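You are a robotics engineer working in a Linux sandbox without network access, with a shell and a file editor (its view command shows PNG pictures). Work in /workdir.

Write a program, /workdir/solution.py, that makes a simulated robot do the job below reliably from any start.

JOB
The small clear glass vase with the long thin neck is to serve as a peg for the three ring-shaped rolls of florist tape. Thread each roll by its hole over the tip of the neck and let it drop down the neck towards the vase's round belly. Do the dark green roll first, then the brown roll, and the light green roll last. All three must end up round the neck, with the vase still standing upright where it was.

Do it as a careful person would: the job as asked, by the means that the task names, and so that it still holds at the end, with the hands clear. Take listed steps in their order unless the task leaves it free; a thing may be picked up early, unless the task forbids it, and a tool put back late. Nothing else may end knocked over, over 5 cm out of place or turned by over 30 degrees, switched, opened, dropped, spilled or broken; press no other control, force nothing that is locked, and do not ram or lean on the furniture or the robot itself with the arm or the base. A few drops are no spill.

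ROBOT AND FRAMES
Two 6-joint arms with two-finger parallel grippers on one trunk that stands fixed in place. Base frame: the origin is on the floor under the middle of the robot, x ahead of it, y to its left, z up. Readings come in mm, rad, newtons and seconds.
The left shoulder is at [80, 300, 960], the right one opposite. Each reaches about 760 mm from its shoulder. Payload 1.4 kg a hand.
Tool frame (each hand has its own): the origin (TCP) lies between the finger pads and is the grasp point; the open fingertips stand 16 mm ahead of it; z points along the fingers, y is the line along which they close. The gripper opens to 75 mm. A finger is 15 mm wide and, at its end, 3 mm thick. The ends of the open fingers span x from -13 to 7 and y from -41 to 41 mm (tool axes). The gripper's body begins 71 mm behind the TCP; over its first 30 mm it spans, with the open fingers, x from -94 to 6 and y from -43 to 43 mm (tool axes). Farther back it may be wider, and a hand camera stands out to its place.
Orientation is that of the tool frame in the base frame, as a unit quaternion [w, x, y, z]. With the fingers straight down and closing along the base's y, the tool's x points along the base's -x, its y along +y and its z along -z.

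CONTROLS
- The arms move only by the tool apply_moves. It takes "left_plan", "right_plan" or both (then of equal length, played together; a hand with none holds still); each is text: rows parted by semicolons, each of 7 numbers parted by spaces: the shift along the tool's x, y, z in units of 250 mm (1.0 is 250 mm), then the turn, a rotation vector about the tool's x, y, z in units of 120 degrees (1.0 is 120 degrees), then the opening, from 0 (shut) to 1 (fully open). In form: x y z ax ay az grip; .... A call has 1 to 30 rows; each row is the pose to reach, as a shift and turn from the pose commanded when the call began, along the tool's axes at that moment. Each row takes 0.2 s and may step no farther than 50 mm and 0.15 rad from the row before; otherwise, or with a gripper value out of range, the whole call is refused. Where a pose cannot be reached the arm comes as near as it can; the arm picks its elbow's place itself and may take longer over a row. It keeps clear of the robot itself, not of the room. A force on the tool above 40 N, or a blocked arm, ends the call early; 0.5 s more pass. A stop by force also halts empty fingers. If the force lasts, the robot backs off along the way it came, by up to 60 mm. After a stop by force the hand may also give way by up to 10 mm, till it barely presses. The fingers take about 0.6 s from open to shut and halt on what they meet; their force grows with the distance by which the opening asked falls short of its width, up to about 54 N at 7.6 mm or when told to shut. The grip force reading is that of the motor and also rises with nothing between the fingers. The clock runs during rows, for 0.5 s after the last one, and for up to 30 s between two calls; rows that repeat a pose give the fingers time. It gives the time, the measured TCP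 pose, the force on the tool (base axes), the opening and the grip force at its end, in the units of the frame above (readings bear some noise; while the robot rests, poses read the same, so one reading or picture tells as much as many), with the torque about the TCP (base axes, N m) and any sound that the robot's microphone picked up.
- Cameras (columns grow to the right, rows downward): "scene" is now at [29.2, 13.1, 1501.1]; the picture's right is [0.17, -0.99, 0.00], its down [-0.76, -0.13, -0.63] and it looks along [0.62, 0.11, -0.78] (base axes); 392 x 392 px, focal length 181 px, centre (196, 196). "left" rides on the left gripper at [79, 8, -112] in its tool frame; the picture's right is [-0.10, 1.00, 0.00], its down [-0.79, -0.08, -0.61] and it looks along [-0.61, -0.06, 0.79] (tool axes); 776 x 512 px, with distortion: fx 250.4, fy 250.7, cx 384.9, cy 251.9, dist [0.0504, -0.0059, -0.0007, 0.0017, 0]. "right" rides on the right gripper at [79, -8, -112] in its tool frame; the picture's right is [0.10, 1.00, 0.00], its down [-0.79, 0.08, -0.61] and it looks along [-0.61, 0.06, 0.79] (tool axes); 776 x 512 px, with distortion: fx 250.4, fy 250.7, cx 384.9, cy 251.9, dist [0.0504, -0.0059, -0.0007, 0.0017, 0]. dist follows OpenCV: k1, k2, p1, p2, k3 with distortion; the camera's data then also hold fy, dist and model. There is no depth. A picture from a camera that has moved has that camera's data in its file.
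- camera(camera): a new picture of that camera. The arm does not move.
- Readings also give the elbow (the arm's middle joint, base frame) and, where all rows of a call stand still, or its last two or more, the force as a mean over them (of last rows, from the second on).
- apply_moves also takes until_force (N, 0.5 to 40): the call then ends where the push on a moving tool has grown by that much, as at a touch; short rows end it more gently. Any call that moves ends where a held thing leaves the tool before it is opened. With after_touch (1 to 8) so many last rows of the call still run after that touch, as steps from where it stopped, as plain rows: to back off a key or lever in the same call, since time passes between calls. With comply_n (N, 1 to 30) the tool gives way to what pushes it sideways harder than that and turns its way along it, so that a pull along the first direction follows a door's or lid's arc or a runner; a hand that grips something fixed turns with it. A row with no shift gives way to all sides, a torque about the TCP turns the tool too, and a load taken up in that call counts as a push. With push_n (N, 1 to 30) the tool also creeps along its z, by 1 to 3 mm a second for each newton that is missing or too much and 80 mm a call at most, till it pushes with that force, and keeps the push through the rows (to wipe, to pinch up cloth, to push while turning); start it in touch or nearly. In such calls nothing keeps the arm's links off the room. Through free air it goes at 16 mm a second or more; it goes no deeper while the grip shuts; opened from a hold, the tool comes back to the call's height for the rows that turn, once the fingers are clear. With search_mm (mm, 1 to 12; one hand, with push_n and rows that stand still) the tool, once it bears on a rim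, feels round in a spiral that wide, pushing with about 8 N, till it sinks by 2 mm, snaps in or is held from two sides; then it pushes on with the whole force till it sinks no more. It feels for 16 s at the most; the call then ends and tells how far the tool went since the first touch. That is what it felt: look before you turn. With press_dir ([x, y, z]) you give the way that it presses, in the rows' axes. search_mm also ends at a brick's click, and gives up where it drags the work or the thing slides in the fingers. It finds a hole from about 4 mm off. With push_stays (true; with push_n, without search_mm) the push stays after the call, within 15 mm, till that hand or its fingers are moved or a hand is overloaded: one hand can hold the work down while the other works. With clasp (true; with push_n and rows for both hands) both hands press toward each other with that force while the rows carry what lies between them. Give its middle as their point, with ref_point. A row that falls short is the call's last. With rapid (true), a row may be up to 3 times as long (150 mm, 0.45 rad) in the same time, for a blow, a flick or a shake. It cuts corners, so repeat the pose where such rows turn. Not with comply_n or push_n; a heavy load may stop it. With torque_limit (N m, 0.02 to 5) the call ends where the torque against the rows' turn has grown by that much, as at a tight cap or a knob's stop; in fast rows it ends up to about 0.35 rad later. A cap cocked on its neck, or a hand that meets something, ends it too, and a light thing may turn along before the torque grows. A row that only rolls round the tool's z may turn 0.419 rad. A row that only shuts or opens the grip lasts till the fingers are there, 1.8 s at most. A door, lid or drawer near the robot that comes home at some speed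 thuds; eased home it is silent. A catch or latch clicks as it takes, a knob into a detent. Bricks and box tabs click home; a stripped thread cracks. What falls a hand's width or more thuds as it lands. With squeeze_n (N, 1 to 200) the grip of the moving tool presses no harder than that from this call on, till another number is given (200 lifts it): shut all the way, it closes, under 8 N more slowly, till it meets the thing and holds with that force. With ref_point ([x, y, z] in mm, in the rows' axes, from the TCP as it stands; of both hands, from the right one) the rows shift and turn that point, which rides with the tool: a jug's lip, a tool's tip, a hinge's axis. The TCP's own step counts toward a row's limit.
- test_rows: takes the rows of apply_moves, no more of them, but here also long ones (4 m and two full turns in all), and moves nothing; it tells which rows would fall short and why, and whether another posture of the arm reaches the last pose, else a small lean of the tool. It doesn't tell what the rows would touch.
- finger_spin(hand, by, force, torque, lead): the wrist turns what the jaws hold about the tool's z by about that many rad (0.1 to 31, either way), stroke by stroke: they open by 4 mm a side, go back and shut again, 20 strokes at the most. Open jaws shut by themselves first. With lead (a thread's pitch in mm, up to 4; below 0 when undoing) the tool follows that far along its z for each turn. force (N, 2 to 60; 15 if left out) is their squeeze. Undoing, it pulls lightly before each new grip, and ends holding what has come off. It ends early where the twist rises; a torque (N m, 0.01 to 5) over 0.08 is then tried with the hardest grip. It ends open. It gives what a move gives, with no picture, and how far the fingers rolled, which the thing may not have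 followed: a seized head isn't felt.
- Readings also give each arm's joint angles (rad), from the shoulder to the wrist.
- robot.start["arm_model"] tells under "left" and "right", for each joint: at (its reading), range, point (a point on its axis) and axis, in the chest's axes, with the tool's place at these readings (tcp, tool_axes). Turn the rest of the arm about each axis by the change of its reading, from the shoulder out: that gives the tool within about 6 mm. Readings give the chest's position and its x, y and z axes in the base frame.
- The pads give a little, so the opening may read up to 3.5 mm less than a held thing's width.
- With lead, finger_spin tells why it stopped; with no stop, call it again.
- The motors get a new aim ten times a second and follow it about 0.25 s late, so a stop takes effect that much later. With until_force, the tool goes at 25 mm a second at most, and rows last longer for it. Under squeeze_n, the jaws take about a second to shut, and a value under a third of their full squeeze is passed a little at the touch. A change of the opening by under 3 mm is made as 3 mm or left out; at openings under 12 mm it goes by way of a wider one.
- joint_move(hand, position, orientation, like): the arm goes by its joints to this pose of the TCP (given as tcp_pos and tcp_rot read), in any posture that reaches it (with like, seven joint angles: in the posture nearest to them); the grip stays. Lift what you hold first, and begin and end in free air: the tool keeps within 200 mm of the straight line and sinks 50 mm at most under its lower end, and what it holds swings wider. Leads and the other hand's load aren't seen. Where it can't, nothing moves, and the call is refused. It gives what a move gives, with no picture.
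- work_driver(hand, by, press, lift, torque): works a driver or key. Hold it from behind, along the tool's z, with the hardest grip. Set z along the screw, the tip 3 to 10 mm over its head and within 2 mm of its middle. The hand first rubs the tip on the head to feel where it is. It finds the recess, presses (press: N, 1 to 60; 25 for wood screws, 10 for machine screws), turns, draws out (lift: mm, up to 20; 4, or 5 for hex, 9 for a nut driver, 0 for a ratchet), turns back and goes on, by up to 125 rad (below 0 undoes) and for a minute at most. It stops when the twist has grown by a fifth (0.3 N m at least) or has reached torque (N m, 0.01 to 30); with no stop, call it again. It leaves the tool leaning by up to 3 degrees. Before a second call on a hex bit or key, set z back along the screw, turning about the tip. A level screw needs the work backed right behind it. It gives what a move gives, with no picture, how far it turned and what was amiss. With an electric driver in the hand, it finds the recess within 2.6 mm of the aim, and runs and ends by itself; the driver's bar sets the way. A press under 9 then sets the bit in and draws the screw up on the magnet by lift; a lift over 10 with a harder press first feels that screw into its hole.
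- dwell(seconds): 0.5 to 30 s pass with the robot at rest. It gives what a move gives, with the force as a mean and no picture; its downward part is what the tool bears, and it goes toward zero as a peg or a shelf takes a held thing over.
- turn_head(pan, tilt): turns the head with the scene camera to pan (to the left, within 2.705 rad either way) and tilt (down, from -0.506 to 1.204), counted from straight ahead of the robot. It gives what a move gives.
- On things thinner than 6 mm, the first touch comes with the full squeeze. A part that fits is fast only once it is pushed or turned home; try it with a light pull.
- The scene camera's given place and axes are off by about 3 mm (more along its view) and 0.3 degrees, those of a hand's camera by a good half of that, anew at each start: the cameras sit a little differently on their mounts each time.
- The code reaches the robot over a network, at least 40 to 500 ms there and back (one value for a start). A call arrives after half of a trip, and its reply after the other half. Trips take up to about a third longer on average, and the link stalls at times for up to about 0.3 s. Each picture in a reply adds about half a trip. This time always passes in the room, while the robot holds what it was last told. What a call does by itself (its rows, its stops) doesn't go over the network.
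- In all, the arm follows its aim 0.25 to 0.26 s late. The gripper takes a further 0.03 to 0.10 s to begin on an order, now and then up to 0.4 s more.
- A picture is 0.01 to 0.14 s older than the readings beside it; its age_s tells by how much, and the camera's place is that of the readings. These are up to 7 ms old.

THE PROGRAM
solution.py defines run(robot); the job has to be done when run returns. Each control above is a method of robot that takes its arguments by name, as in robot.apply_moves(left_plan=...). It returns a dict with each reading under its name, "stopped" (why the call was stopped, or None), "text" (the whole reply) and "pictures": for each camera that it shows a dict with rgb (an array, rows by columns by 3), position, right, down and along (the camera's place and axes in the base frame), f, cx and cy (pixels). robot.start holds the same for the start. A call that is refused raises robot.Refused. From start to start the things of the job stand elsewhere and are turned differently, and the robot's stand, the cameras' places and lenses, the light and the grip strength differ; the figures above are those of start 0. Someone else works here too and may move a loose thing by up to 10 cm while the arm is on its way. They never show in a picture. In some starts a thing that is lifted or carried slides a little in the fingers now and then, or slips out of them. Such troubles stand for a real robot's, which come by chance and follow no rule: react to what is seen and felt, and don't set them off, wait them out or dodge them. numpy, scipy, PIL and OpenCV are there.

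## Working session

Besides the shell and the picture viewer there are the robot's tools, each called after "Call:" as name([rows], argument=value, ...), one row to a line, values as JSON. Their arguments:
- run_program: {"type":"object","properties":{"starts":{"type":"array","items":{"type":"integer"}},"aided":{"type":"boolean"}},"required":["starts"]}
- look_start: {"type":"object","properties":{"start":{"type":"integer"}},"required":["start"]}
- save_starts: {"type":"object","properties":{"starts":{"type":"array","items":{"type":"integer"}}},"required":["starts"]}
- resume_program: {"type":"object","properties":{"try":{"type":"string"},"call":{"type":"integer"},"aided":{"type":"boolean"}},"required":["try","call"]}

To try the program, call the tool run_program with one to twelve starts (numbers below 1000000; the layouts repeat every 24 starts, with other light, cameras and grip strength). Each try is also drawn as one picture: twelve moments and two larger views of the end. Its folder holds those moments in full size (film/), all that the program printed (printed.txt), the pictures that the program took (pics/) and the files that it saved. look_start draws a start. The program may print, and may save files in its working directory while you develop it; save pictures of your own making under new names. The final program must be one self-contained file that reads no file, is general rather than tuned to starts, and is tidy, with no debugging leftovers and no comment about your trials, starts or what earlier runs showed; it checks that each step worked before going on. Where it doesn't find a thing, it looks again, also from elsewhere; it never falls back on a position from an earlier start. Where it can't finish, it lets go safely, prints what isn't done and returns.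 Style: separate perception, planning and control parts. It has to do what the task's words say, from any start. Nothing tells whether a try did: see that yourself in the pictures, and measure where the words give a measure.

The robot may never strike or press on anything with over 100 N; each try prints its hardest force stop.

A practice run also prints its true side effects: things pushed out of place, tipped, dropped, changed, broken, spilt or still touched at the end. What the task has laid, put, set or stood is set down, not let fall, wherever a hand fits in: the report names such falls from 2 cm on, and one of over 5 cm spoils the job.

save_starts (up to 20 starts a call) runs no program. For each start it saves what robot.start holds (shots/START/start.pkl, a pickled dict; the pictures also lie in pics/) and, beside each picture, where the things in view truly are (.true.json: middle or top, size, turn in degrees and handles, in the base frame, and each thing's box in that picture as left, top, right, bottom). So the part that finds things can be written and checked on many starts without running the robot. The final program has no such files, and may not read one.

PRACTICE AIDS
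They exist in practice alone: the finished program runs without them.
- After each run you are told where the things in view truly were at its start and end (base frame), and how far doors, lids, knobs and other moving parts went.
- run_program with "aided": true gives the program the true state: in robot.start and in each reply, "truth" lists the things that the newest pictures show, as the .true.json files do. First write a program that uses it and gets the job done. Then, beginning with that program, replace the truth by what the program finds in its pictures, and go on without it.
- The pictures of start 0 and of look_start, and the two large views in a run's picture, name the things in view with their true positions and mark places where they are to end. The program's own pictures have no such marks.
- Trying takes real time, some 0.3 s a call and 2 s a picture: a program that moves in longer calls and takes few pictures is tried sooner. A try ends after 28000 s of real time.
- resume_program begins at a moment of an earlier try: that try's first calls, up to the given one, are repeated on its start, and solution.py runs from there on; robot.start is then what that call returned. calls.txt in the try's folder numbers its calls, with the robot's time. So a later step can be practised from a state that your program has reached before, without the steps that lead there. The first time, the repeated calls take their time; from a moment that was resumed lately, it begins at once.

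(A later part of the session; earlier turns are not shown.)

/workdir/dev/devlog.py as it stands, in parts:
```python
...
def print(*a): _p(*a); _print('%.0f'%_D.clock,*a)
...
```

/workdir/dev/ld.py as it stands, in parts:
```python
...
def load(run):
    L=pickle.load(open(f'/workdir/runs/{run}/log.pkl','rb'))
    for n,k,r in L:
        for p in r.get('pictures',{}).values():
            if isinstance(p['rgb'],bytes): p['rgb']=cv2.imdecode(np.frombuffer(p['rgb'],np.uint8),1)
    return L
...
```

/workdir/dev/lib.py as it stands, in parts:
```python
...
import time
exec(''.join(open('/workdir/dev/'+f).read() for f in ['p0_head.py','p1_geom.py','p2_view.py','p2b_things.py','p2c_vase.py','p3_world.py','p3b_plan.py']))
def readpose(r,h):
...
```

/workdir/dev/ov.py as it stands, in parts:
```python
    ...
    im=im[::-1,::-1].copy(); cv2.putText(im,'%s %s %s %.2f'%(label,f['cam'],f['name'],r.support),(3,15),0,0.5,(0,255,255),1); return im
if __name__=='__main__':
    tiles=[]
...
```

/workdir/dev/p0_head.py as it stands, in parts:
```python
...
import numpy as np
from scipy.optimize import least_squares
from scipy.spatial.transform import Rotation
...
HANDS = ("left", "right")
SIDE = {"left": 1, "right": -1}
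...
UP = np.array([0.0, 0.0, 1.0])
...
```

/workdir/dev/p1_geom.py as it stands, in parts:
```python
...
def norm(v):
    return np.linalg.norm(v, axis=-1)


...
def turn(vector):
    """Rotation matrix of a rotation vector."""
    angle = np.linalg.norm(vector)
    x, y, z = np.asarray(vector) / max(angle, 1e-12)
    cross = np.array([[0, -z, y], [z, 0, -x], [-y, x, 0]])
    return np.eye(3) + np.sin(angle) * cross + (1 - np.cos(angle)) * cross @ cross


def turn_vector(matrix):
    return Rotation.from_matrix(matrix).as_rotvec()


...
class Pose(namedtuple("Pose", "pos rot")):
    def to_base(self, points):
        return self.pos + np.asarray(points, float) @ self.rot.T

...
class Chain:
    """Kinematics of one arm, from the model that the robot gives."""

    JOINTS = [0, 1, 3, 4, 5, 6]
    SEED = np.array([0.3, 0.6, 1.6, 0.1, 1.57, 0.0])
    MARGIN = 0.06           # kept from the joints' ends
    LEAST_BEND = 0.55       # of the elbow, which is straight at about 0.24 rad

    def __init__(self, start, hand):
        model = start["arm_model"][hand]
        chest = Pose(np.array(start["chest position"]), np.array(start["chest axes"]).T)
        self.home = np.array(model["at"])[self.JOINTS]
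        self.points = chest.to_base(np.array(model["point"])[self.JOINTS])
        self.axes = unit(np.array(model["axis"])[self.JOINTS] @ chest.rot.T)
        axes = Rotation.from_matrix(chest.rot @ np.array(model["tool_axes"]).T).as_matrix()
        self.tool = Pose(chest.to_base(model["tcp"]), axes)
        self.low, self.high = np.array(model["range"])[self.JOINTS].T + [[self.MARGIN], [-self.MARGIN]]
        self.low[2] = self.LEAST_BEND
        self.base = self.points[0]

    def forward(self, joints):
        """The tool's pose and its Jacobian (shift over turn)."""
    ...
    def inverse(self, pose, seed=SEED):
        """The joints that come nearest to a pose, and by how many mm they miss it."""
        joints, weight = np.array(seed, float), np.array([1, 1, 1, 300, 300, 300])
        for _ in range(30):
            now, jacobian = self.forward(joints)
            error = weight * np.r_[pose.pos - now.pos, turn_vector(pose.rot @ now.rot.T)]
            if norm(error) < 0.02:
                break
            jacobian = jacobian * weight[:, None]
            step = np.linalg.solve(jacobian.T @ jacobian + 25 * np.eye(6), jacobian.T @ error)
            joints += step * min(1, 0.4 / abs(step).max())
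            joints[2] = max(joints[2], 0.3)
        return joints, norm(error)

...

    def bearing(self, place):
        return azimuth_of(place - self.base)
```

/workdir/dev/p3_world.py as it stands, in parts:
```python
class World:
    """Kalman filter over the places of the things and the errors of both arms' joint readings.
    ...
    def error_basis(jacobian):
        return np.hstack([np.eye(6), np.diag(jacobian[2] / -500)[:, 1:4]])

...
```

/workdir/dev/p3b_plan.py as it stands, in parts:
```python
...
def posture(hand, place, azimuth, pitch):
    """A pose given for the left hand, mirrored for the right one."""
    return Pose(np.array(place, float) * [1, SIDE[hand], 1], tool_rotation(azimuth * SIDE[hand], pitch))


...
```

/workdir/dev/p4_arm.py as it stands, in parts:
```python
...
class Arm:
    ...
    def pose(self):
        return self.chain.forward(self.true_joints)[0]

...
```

```bash
cd /workdir/dev; cat > k6.py <<'E'
from lib import *
np.set_printoptions(precision=2,suppress=True,linewidth=200)
D=pickle.load(open('sightings.pkl','rb'))
st=D['014_start205'][0]; C=Chain(st,'left'); pose=posture('left',(550,50,975),-30,10)
print(C.low,C.high, C.SEED, C.inverse(pose))
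joints, weight = np.array(C.SEED, float), np.array([1, 1, 1, 300, 300, 300])
for _ in range(12):
    now, jacobian = C.forward(joints)
    error = weight * np.r_[pose.pos - now.pos, turn_vector(pose.rot @ now.rot.T)]
    print(joints,error)
    jacobian = jacobian * weight[:, None]
    step = np.linalg.solve(jacobian.T @ jacobian + 25 * np.eye(6), jacobian.T @ error)
    joints += step * min(1, 0.4 / abs(step).max()); joints[2] = max(joints[2], 0.3)
E
python3 k6.py
```

```text
[-2.52 -1.48  0.55 -1.48  0.09 -2.  ] [2.96 2.   2.99 1.48 3.05 2.  ] [0.3  0.6  1.6  0.1  1.57 0.  ] (array([ 0.47,  0.68,  1.02,  7.31,  1.56, -0.05]), np.float64(136.25084829343396))
[0.3  0.6  1.6  0.1  1.57 0.  ] [-37.58 -86.59  85.73  80.5  183.67 -64.39]
[ 0.35  0.64  1.33  0.5   1.58 -0.02] [-19.45 -67.43  58.83  59.08 136.8  -47.01]
[ 0.39  0.77  0.97  0.9   1.58 -0.03] [ -3.4  -48.89  37.47  38.74  91.83 -30.94]
[ 0.42  0.95  0.57  1.23  1.58 -0.04] [  6.86 -36.43  27.42  25.49  61.38 -20.51]
[ 0.43  1.14  0.3   1.48  1.58 -0.04] [ 30.62 -40.41  59.66   2.65  13.36 -16.02]
[ 0.44  1.33  0.3   1.69  1.57 -0.04] [ 91.63 -66.73 137.07 -50.3  -93.88 -13.87]
[ 0.44  1.5   0.3   1.89  1.57 -0.04] [ 151.13  -92.61  176.54  -98.59 -191.55  -11.56]
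[ 0.44  1.64  0.3   2.07  1.57 -0.04] [ 198.98 -113.35  186.8  -142.09 -279.3    -9.29]
[ 0.45  1.76  0.3   2.25  1.57 -0.04] [ 232.96 -128.11  180.56 -183.14 -361.78   -7.29]
[ 0.45  1.89  0.3   2.44  1.57 -0.04] [ 254.08 -137.32  168.39 -224.89 -445.37   -5.6 ]
[ 0.45  2.03  0.3   2.62  1.57 -0.04] [ 262.23 -140.65  157.37 -268.46 -532.41   -4.06]
[ 0.45  2.18  0.3   2.81  1.57 -0.05] [ 258.12 -138.23  154.13 -313.71 -622.77   -2.53]
```

```bash
cd /workdir/dev; python3 - <<'E'
def sub(f,a,b):
    s=open(f).read(); assert s.count(a)==1,(f,a,s.count(a)); open(f,'w').write(s.replace(a,b))
sub('p0_head.py','import least_squares','import least_squares, lsq_linear')
sub('p1_geom.py','''    MARGIN = 0.06           # kept from the joints' ends
    LEAST_BEND = 0.55       # of the elbow, which is straight at about 0.24 rad
''','''    STRAIGHT_ELBOW = 0.26
''')
sub('p1_geom.py','''        self.low, self.high = np.array(model["range"])[self.JOINTS].T + [[self.MARGIN], [-self.MARGIN]]
        self.low[2] = self.LEAST_BEND
''','''        self.low, self.high = np.array(model["range"], float)[self.JOINTS].T
        self.low[2] = self.STRAIGHT_ELBOW
''')
s=open('p1_geom.py').read()
a=s.index('        joints, weight = np.array(seed'); b=s.index('    def bearing')
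s=s[:a]+'''        joints, weight = np.clip(seed, self.low, self.high), np.array([1, 1, 1, 300, 300, 300])
        for _ in range(30):
            now, jacobian = self.forward(joints)
            error = weight * np.r_[pose.pos - now.pos, turn_vector(pose.rot @ now.rot.T)]
            bounds = np.maximum(self.low - joints, -0.3), np.minimum(self.high - joints, 0.3)
            step = lsq_linear(np.vstack([jacobian * weight[:, None], 5 * np.eye(6)]), np.r_[error, np.zeros(6)],
                              bounds, "bvls").x
            joints += step
            if abs(step).max() < 1e-4:
                break
        return joints, norm(error)

    def reaches(self, pose, bend=0.3):
        """Whether a pose can be taken clear of the joints' ends, with the elbow bent by so many rad."""
        joints, miss = self.inverse(pose)
        return (miss < 0.5 and (joints > self.low + 0.1).all() and (joints < self.high - 0.1).all()
                and joints[2] > self.STRAIGHT_ELBOW + bend)

'''+s[b:]
open('p1_geom.py','w').write(s)
E
cat > k6.py <<'E'
from lib import *
np.set_printoptions(precision=2,suppress=True,linewidth=200)
D=pickle.load(open('sightings.pkl','rb'))
st=D['014_start205'][0]; C=Chain(st,'left'); rng=np.random.default_rng(0); bad=0; t=time.time()
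for _ in range(500):
    q=rng.uniform([-0.7,-0.6,0.45,-1,0.8,-0.9],[1.2,1.3,2.7,1.3,2.2,0.9]); p=C.forward(q)[0]
    if p.rot[2,2]>0: continue
    j,m=C.inverse(p)
    if m>0.1 or abs(j-q).max()>0.01: bad+=1; print(q,j,m)
print(bad,(time.time()-t)/500); print(C.inverse(posture('left',(900,50,975),-30,50)))
E
python3 k6.py
cat > k7.py <<'E'
from lib import *
np.set_printoptions(precision=0,suppress=True,linewidth=220)
D=pickle.load(open('sightings.pkl','rb'))
def fitmodel(C,rows,extra):
    J=[C.forward(r['q'])[1] for r in rows]
    def res(x):
        out=[]
        for r,j in zip(rows,J):
            dq=World.error_basis(j)@x[:9]
            if 'wrist' in extra: dq[3]+=x[15]*C.forward(r['q'])[0].rot[2,0]
            p=C.forward(r['q']+dq)[0]; m=r['mount']
            cam=Pose(p.to_base(m.pos+x[9:12]),p.rot@m.rot@turn(x[12:15]))
            e=np.r_[(cam.to_base(r['local'])-r['truth']),(cam.rot@r['n'])[:2]]
            out.append(r['w']@e)
        return np.r_[np.concatenate(out),(x[:9]-World.ERROR_MEAN)/World.ERROR_SPREAD/2,x[9:12]/1.5,x[12:15]/0.003,x[15:]/0.05]
    f=least_squares(res,np.zeros(16),x_scale=np.r_[[.01]*9,[1]*3,[.003]*3,.01]); return f.x,res(f.x)[:5*len(rows)]
X=[]
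for run,(st,rows) in D.items():
  for h in HANDS:
    C=Chain(st,h); R=[]
    for r in rows:
        if r['hand']!=h or (R and any(norm(r['q']-o['q'])<0.04 and r['name']==o['name'] for o in R)): continue
        r['w']=np.linalg.inv(np.linalg.cholesky(r['cov']+np.diag([1,1,1,.008,.008] if r['name']!='vase' else [1,1,1,.03,.03])**2)); R.append(r)
    x,e=fitmodel(C,R,()); X.append(x)
    print(run[-3:],h[0],len(R),x[:6]*1000,x[6:9]*1000,'mount',x[9:12].round(1),x[12:15]*1000,'rms %.2f max %.1f'%(e.std(),abs(e).max()))
print(np.mean(X,0)[:9]*1000,np.std(X,0)[:9]*1000)
E
python3 k7.py
```

```text
0 0.0014435038566589355
(array([ 0.26,  1.34,  0.26,  0.38,  1.4 , -0.13]), np.float64(179.75913603484233))
205 l 7 [  6. -81.  20. -33. -23.  49.] [45. -1. -1.] mount [ 2. -0. -1.] [-1. -1. -1.] rms 0.75 max 1.8
205 r 20 [ -1.  14. -23.  20.  -2. -50.] [-2.  8.  7.] mount [-1. -0.  0.] [ 4. -1. -1.] rms 0.83 max 3.1
208 l 7 [ -1.  22. -19.  15.  10. -33.] [-11.   9.  21.] mount [ 0.  0. -1.] [1. 0. 0.] rms 0.63 max 2.2
208 r 16 [-13.  -1.   0.  26.  -6.  60.] [  6. -19.  41.] mount [-1. -1. -2.] [-0.  0.  1.] rms 0.90 max 5.1
209 l 9 [-10.  29. -28.  46.  -6. -57.] [-2.  9. 16.] mount [-2.  0. -0.] [ 1. -0. -0.] rms 0.74 max 2.3
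209 r 16 [  5.  13. -26.  43.   9. -32.] [ 1.  5. 22.] mount [-2. -3.  1.] [ 2. -1.  1.] rms 1.05 max 3.1
210 l 8 [-19.  14.  -2.  34.  -8.  28.] [ 0.  5. 32.] mount [-0.  1. -2.] [ 1. -0. -1.] rms 0.80 max 2.0
210 r 19 [  6.  18. -17.  41.  19.   6.] [  2. -10.  20.] mount [-2. -3. -0.] [ 3. -1.  1.] rms 1.09 max 5.0
211 l 15 [  1.  38. -48.  87.  19. -13.] [-2.  3. 23.] mount [-2.  8.  5.] [ 1.  1. -4.] rms 1.73 max 7.7
211 r 8 [ -9.  27. -49.  56.   7. -17.] [-3. 25.  4.] mount [-0. -0. -1.] [4. 0. 1.] rms 0.98 max 3.0
212 l 7 [  1.  18. -18.  11.  24. -60.] [-1. 16. 12.] mount [-1.  0. -0.] [2. 0. 0.] rms 0.66 max 1.8
212 r 18 [  5.   8. -21.  30.  14.  37.] [ 3.  7. 13.] mount [-2. -3.  1.] [ 2. -1.  1.] rms 0.79 max 2.5
213 l 11 [  9.  21. -29.  17.  28. -36.] [ -1.  12. -11.] mount [ 0. -1. -1.] [ 4. -1.  0.] rms 0.68 max 2.3
213 r 26 [  8. -60.  20. -29.  15.  98.] [ 38. -18.  -0.] mount [ 5.  0. -5.] [-7. -1. -1.] rms 1.15 max 4.5
214 l 10 [-17.  17.  -9.  45.  -2.  -2.] [10.  2. 29.] mount [ 0.  0. -2.] [ 2. -1. -1.] rms 1.01 max 3.1
214 r 16 [  5.   8. -17.  36.  27. -26.] [  6. -13.  35.] mount [-1. -0. -2.] [ 2. -1. -1.] rms 0.96 max 3.5
215 l 16 [ 22. -10.   4. -12.  37. -72.] [10. -7. -0.] mount [ 1. -0. -2.] [ 0. -1. -0.] rms 0.57 max 1.5
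215 r 7 [ -7.   9. -17.  13.  -6.  24.] [-3. 14. 19.] mount [-0. -1. -1.] [ 1. -0.  0.] rms 0.74 max 1.9
216 l 9 [-11. -29.   9.   3. -15.  42.] [15. -2. 25.] mount [ 1. -0. -2.] [ 0. -1. -0.] rms 0.65 max 2.3
216 r 17 [  6.  22. -13.  38.  25. -11.] [  2. -14.  45.] mount [-1. -4.  1.] [ 1. -1.  2.] rms 1.01 max 4.0
217 l 16 [  4. -25.  29. -22.   0. -30.] [ 13. -20.  27.] mount [ 1.  1. -2.] [-1.  1.  0.] rms 0.86 max 2.4
217 r 7 [ -5. -17.  -7.   5. -13.  -3.] [ 8.  7. 22.] mount [ 1. -0. -2.] [1. 0. 0.] rms 0.72 max 2.3
218 l 15 [  2. -24.  12. -17.  -4. -81.] [14. -9. 17.] mount [-0. -1. -3.] [ 0. -0.  1.] rms 0.72 max 2.6
218 r 8 [-14. -14.  -1.   2. -33.   0.] [ 4.  1. 27.] mount [ 1. -1. -3.] [1. 0. 1.] rms 0.84 max 2.3
[ -1.   1. -10.  19.   5.  -7.   6.   0.  19.] [10. 28. 20. 28. 17. 44. 12. 12. 14.]
```

```bash
cd /workdir/dev; cat > k8.py <<'E'
from lib import *
from scipy.optimize import minimize
np.set_printoptions(precision=1,suppress=True,linewidth=220,formatter={'float':'{:6.1f}'.format})
D=pickle.load(open('sightings.pkl','rb'))
ARMS=[]
for run,(st,rows) in D.items():
  for h in HANDS:
    C=Chain(st,h); R=[]
    for r in rows:
        if r['hand']!=h or any(norm(r['q']-o['q'])<0.04 and r['name']==o['name'] for o in R): continue
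        p,J=C.forward(r['q']); m=r['mount']; cam=Pose(p.to_base(m.pos),p.rot@m.rot)
        seen=cam.to_base(r['local']); r['e']=np.r_[r['truth']-seen,-(cam.rot@r['n'])[:2]]
        mid=(seen+r['truth'])/2; T=J[3:].T
        bj=np.vstack([J[:3]+np.cross(T,mid-p.pos).T,np.cross(T,UP+0.5*np.r_[-r['e'][3:],0]).T[:2]])
        S=np.diag([1,SIDE[h],1])
        r['H']=np.hstack([bj@World.error_basis(J),np.vstack([p.rot@S,np.zeros((2,3))])/1.0*1000*0.001*1000,   # 9:12 tool shift (m)
                          np.vstack([np.cross(cam.rot.T,mid-cam.pos).T,np.cross(cam.rot.T,UP).T[:2]])])
        r['Rn']=r['cov']+np.diag([.5,.5,.5,.005,.005] if r['name']!='vase' else [.7,.7,.7,.02,.02])**2+bj*World.WOBBLE**2@bj.T
        r['survey']=r['i']<24 and r['name']!='vase'
        R.append(r)
    ARMS.append((run[-3:]+h[0],R))
from scipy.linalg import block_diag
A=[(n,np.vstack([r['H'] for r in R]),np.concatenate([r['e'] for r in R]),block_diag(*[r['Rn'] for r in R]),R) for n,R in ARMS]
def nll(mu,P):
    t=0
    for n,H,e,Rn,_ in A:
        S=H@P@H.T+Rn; d=e-H@mu; t+=0.5*(d@np.linalg.solve(S,d)+np.linalg.slogdet(S)[1])
    return t
def post(mu,P,H,e,Rn):
    K=P@H.T@np.linalg.inv(H@P@H.T+Rn); return mu+K@(e-H@mu),P-K@H@P
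def em(mask,full=False,it=200):
    mu=np.zeros(15); P=np.diag((np.r_[[.02]*9,[.005]*3,[.003]*3]*mask)**2+1e-14)
    for _ in range(it):
        ps=[post(mu,P,H,e,Rn) for n,H,e,Rn,_ in A]; X=np.array([p[0] for p in ps]); mu=X.mean(0)*mask
        P=(X-mu).T@(X-mu)/len(X)+np.mean([p[1] for p in ps],0)
        if not full: P=np.diag(np.diag(P))
    return mu,P,X
def report(tag,mu,P):
    E=[];Z=[]
    for n,H,e,Rn,R in A:
        k=np.repeat([r['survey'] for r in R],5); m,Q=post(mu,P,H[k],e[k],Rn[k][:,k])
        for r in R:
            if r['name']=='vase': d=r['e']-r['H']@m; E.append(d[:3]); Z.append(d[:3]/np.sqrt(np.diag(r['H']@Q@r['H'].T+r['Rn']))[:3])
    print(tag,'nll %.0f'%nll(mu,P),'rms',np.sqrt(np.mean(np.square(E),0)),'max',abs(np.array(E)).max(0),'z',np.sqrt(np.mean(np.square(Z),0)));print('  mu',mu*1000);print('  sd',np.sqrt(np.diag(P))*1000)
if __name__=='__main__':
    report('now',np.r_[World.ERROR_MEAN,np.zeros(6)],np.diag(np.r_[World.ERROR_SPREAD,np.zeros(6)]**2))
    for tag,mask in [('9',[1]*9+[0]*6),('12',[1]*12+[0]*3),('15',[1]*15)]:
        mu,P,X=em(np.array(mask)); report(tag,mu,P)
    for (n,*_),x in zip(A,X): print(n,x*1000)
    mu,P,X=em(np.array([1]*12+[0]*3),True); report('full',mu,P)
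E
python3 k8.py
```

```text
now nll -858 rms [   3.5    4.3    6.2] max [  10.9    9.1   17.4] z [   1.4    1.2    1.3]
  mu [   0.0   -8.0   -3.0    0.0    0.0    0.0    0.0    6.0    4.0    0.0    0.0    0.0    0.0    0.0    0.0]
  sd [  15.0   15.0   20.0   40.0   40.0   40.0   15.0   15.0   15.0    0.0    0.0    0.0    0.0    0.0    0.0]
9 nll -930 rms [   3.2    3.8    4.1] max [  10.1    8.9    9.0] z [   1.2    1.1    1.3]
  mu [  -2.4   -7.1   -3.1   24.7    6.7   -8.1   14.0  -19.8   36.1   -0.0    0.0   -0.0    0.0   -0.0    0.0]
  sd [   9.7   23.0   10.8   33.0   17.9   42.8    0.9   28.9    2.3    0.0    0.0    0.0    0.0    0.0    0.0]
12 nll -1084 rms [   2.7    3.8    2.6] max [   8.5    8.6    7.7] z [   0.9    1.1    0.8]
  mu [   2.0    6.3   -6.8   20.0    7.7   -7.1    7.7  -12.5   18.7   -0.8    1.8   -3.3    0.0   -0.0    0.0]
  sd [   7.7   10.1    6.9   29.4   15.1   43.4    0.8    1.8    9.3    3.5    4.1    4.9    0.0    0.0    0.0]
15 nll -1119 rms [   2.4    3.6    2.9] max [   6.9    7.5    7.7] z [   0.8    1.1    1.0]
  mu [   1.6    1.5   -7.0   12.7    5.4   -7.9    8.7  -10.4   25.2   -0.0    1.9   -3.2    9.5   -7.2    7.9]
  sd [   7.5    3.9    1.0   10.1   12.6   38.2    1.0    1.2   30.0    0.8    3.7    4.0   25.7    1.4   13.4]
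205l [   5.2   -1.3   -7.1    2.3   -7.1   30.5    8.6  -10.5   -0.5    0.1   -0.7   -6.7  -55.9   -7.3   -0.8]
205r [  -0.2   -1.3   -7.2    8.3   -5.4  -58.3    8.6  -10.6   19.6   -0.5    0.0   -0.3   17.4   -7.1    4.3]
208l [   0.4    1.6   -7.0    9.7    9.2  -15.1    8.7  -10.4   25.0   -0.0    1.7   -2.5   15.0   -7.1   13.3]
208r [  -9.5   -0.7   -7.0   20.2   -3.0   44.0    8.3  -10.6   32.0   -0.1    0.6   -3.6    6.6   -7.1   17.6]
209l [  -5.2    4.8   -7.0   12.8   -5.7  -47.4    9.1  -10.3   46.6   -0.3    1.8   -1.8   42.0   -7.3    2.5]
209r [   7.3   -0.3   -7.2   18.5    4.3  -45.8    8.7  -10.5   38.3   -0.6    3.9    0.0   21.9   -7.1   10.0]
210l [  -9.0    5.0   -6.7   26.5    2.1   38.0    8.9  -10.2   50.2    0.5    3.2   -4.1   27.6   -7.2   -1.1]
210r [   7.4    0.6   -7.1   16.6   11.1   -7.0    8.7  -10.5   32.2   -0.7    4.1   -0.7   26.8   -7.2   10.0]
211l [   5.9    2.4   -7.2   30.6   16.4  -14.3    9.0  -10.5   72.5   -0.5   13.3    6.8   35.8   -7.1  -12.0]
211r [  -2.4    2.4   -7.1   16.5    4.9  -20.6    8.8  -10.4   43.1    0.0    1.6   -3.6   37.3   -7.1   10.8]
212l [   1.6    3.4   -7.0    5.9   16.1  -38.9    8.9  -10.4   34.4   -0.1    2.4    0.5   24.8   -7.1   18.0]
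212r [   7.2    0.8   -7.1   11.8    9.8   23.6    8.8  -10.4   27.3   -0.3    4.0   -0.0   17.6   -7.3   11.1]
213l [   3.8    1.8   -7.1    4.2   17.9  -18.4    8.8  -10.5   17.3    0.0   -0.9   -0.8   19.8   -7.1   18.5]
213r [   9.0    1.9   -6.9    4.5   19.4   88.8    8.8  -10.3  -33.9    0.8   -1.1   -9.3  -47.9   -7.4    1.3]
214l [ -11.0    9.7   -6.7   25.5    1.3    7.5    9.4  -10.1   69.4    0.7    2.1   -3.2   37.6   -7.3   -4.5]
214r [   2.9   -0.8   -7.3   14.6   16.0  -28.2    8.6  -10.6   34.1   -0.3   -0.2   -2.6   18.5   -7.3   -4.7]
215l [  17.1    1.7   -7.0    2.9   28.1  -49.8    8.7  -10.4  -11.3    0.2    0.2   -3.6   -4.4   -7.1   25.2]
215r [   0.3    0.8   -7.0    9.3   -0.6   17.3    8.6  -10.4   20.0   -0.1    0.6   -4.4   14.7   -7.2    8.7]
216l [  -5.0    0.2   -7.0   12.9   -4.6   38.3    8.5  -10.4   14.1    0.3    1.0   -7.9   -8.5   -7.2    3.9]
216r [   8.0    4.5   -6.9   21.6   17.9  -21.6    9.0  -10.4   51.1   -0.1    5.8    1.5   20.0   -7.2    8.0]
217l [   4.2    1.4   -6.6   10.7    5.2  -16.3    8.4  -10.2    2.1    0.4    2.1   -6.0  -18.4   -7.1   11.9]
217r [   1.7   -0.7   -7.1    9.2   -4.9  -14.4    8.5  -10.5   11.9    0.1   -0.8   -7.2   -4.8   -7.1    7.6]
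218l [   1.3   -1.4   -7.0    0.9   -1.8  -66.9    8.3  -10.5    1.8   -0.4   -0.9   -6.6   -8.7   -7.3   14.0]
218r [  -1.7   -0.7   -7.1    9.5  -16.6  -14.0    8.5  -10.5    8.5    0.2    1.7   -9.6   -6.3   -7.0   16.0]
full nll -1208 rms [   2.2    3.6    2.4] max [   6.6    8.1    8.4] z [   0.8    1.1    0.9]
  mu [   1.2    5.3   -3.8   19.7    6.9   -8.6    8.4  -15.9   21.8   -1.2    1.7   -3.2    0.0   -0.0   -0.0]
  sd [   9.7   21.3   13.6   32.1   16.5   42.4    7.3    7.4   18.5    2.8    4.2    4.4    0.0    0.0    0.0]
```

```bash
cd /workdir/dev; sed -n '/^class Chain/,$p' p1_geom.py; grep -n "lsq_linear" p0_head.py; sed -n '/^def eased/,/def travel/p' p4_arm.py; sed -n '/def offset_from_lip/,/# Handling/p' p5_task.py
```

```text
class Chain:
    """Kinematics of one arm, from the model that the robot gives."""

    JOINTS = [0, 1, 3, 4, 5, 6]
    SEED = np.array([0.3, 0.6, 1.6, 0.1, 1.57, 0.0])
    STRAIGHT_ELBOW = 0.26

    def __init__(self, start, hand):
        model = start["arm_model"][hand]
        chest = Pose(np.array(start["chest position"]), np.array(start["chest axes"]).T)
        self.home = np.array(model["at"])[self.JOINTS]
        self.points = chest.to_base(np.array(model["point"])[self.JOINTS])
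        self.axes = unit(np.array(model["axis"])[self.JOINTS] @ chest.rot.T)
        axes = Rotation.from_matrix(chest.rot @ np.array(model["tool_axes"]).T).as_matrix()
        self.tool = Pose(chest.to_base(model["tcp"]), axes)
        self.low, self.high = np.array(model["range"], float)[self.JOINTS].T
        self.low[2] = self.STRAIGHT_ELBOW
        self.base = self.points[0]

    def forward(self, joints):
        """The tool's pose and its Jacobian (shift over turn)."""
        rot, shift, points, axes = np.eye(3), np.zeros(3), [], []
        for point, axis, angle in zip(self.points, self.axes, joints - self.home):
            points.append(rot @ point + shift)
            axes.append(rot @ axis)
            step = turn(axis * angle)
            shift, rot = shift + rot @ (point - step @ point), rot @ step
        pose = Pose(rot @ self.tool.pos + shift, rot @ self.tool.rot)
        return pose, np.hstack([np.cross(axes, pose.pos - points), axes]).T

    def inverse(self, pose, seed=SEED):
        """The joints that come nearest to a pose, and by how many mm they miss it."""
        joints, weight = np.clip(seed, self.low, self.high), np.array([1, 1, 1, 300, 300, 300])
        for _ in range(30):
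            now, jacobian = self.forward(joints)
            error = weight * np.r_[pose.pos - now.pos, turn_vector(pose.rot @ now.rot.T)]
            bounds = np.maximum(self.low - joints, -0.3), np.minimum(self.high - joints, 0.3)
            step = lsq_linear(np.vstack([jacobian * weight[:, None], 5 * np.eye(6)]), np.r_[error, np.zeros(6)],
                              bounds, "bvls").x
            joints += step
            if abs(step).max() < 1e-4:
                break
        return joints, norm(error)

    def reaches(self, pose, bend=0.3):
        """Whether a pose can be taken clear of the joints' ends, with the elbow bent by so many rad."""
        joints, miss = self.inverse(pose)
        return (miss < 0.5 and (joints > self.low + 0.1).all() and (joints < self.high - 0.1).all()
                and joints[2] > self.STRAIGHT_ELBOW + bend)

    def bearing(self, place):
        return azimuth_of(place - self.base)


14:from scipy.optimize import least_squares, lsq_linear
def eased(path):
    """The rows of a path after its first point, spaced so that the soft arm isn't set swinging."""
    rows = int(1.3 * (len(path) - 1)) + 1
    at = (len(path) - 1) * (1 - np.cos(np.pi * np.arange(1, rows + 1) / rows)) / 2
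    return list(np.array([np.interp(at, np.arange(len(path)), values) for values in np.transpose(path)]).T)


class Arm:
    """Moves one arm to true poses, allowing for its joints' friction and their reading errors."""

    PLAY = np.array([2.5, 12, 6.5, 4.5, 3, 3]) / 1000       # how far a joint trails its command, rad
    GRIP_WIDTH = 2 * ROLL_RADIUS - 12       # asked of the fingers, so that they can't shut on the neck
    SQUEEZE = 30.0                          # N

    def __init__(self, robot, hand, world):
        self.robot, self.hand, self.world = robot, hand, world
        self.chain = Chain(robot.start, hand)
        self.take_readings(robot.start)
        self.command = self.joints.copy()
        self.droop = np.zeros(6)
        self.opening = FULL_OPENING
        self.held = None
        picture = View(robot.start["pictures"][hand]).pose
        read = self.chain.forward(self.joints)[0]
        self.mount = self.given_mount = Pose(read.to_local(picture.pos), read.rot.T @ picture.rot)

    def take_readings(self, reply):
        w, x, y, z = reply[self.hand + "_tcp_rot"]
        read = Pose(np.array(reply[self.hand + "_tcp_pos"], float), Rotation.from_quat([x, y, z, w]).as_matrix())
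        self.joints = self.chain.inverse(read, np.array(reply[self.hand + "_joint angles"])[Chain.JOINTS])[0]
        self.width = reply[self.hand + "_grip_width"]

    def errors(self, joints):
        return self.world.joint_errors(self.hand, self.chain.forward(joints)[1])

    def reading_for(self, true_joints):
        true_joints = np.clip(true_joints, self.chain.low - 0.02, self.chain.high + 0.02)
        return true_joints - self.errors(true_joints)

    @property
    def true_joints(self):
        return self.joints + self.errors(self.joints)

    @property
    def pose(self):
        return self.chain.forward(self.true_joints)[0]

    @property
    def camera_pose(self):
        pose = self.pose
        return Pose(pose.to_base(self.mount.pos), pose.rot @ self.mount.rot)

    @property
    def grips_roll(self):
        return self.opening < FULL_OPENING and -6 < self.width - 2 * ROLL_RADIUS < 2

    def look(self):
        """A picture of the hand's camera at rest, placed where the camera is believed to be."""
        for _ in range(4):
            view = View(self.robot.camera(camera=self.hand)["pictures"][self.hand])
            if norm(view.pose.pos - self.chain.forward(self.joints)[0].to_base(self.given_mount.pos)) < 0.7:
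                break
            self.take_readings(self.robot.dwell(seconds=0.5))
        return view.placed(self.camera_pose)

    def travel(self, pose):
    def offset_from_lip(self, arm, name, lip, watched_lip):
        """Where the held roll's centre is from the lip, by the cameras of both hands; lip and
        watched_lip are where each of the arms takes the lip to be."""
        own_view, side_view, rolls = arm.look(), self.other(arm).look(), len(self.threaded)
        hold_seen = self.check_hold(arm, name, own_view)
        centre, normal = arm.pose.to_base(arm.held.centre), arm.pose.rot @ arm.held.normal
        own_vase = fit_vase(own_view, rolls, lip, 3.0, 0.01)
        if centre[2] > lip[2] + ROLL_THICKNESS:
            side_vase = fit_vase(side_view, rolls, watched_lip, 3.0, 0.01)
            if side_vase.support < 0.8 * self.VASE_SUPPORT or level_distance(side_vase.centre, watched_lip) > 5:
                self.vase_known = False
                raise StepFailed("the vase isn't where it was")
            watched_lip += 0.6 * (side_vase.centre - watched_lip)
        side_roll = fit_roll(side_view, name, watched_lip + centre - lip, normal, 4.0, 0.04)
        estimates = []
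        if hold_seen and own_vase.support > self.VASE_SUPPORT:
            estimates.append((centre - own_vase.centre, own_vase.covariance[:3, :3] + 0.5 * np.eye(3)))
        if side_roll.support > self.ROLL_SUPPORT:
            estimates.append((side_roll.centre - watched_lip, 2 * side_roll.covariance[:3, :3] + 0.5 * np.eye(3)))
        if not estimates:
            raise StepFailed("it can't be seen against the vase")
        return fuse(estimates + [(centre - lip, 16 * np.eye(3))])

    # Handling
```

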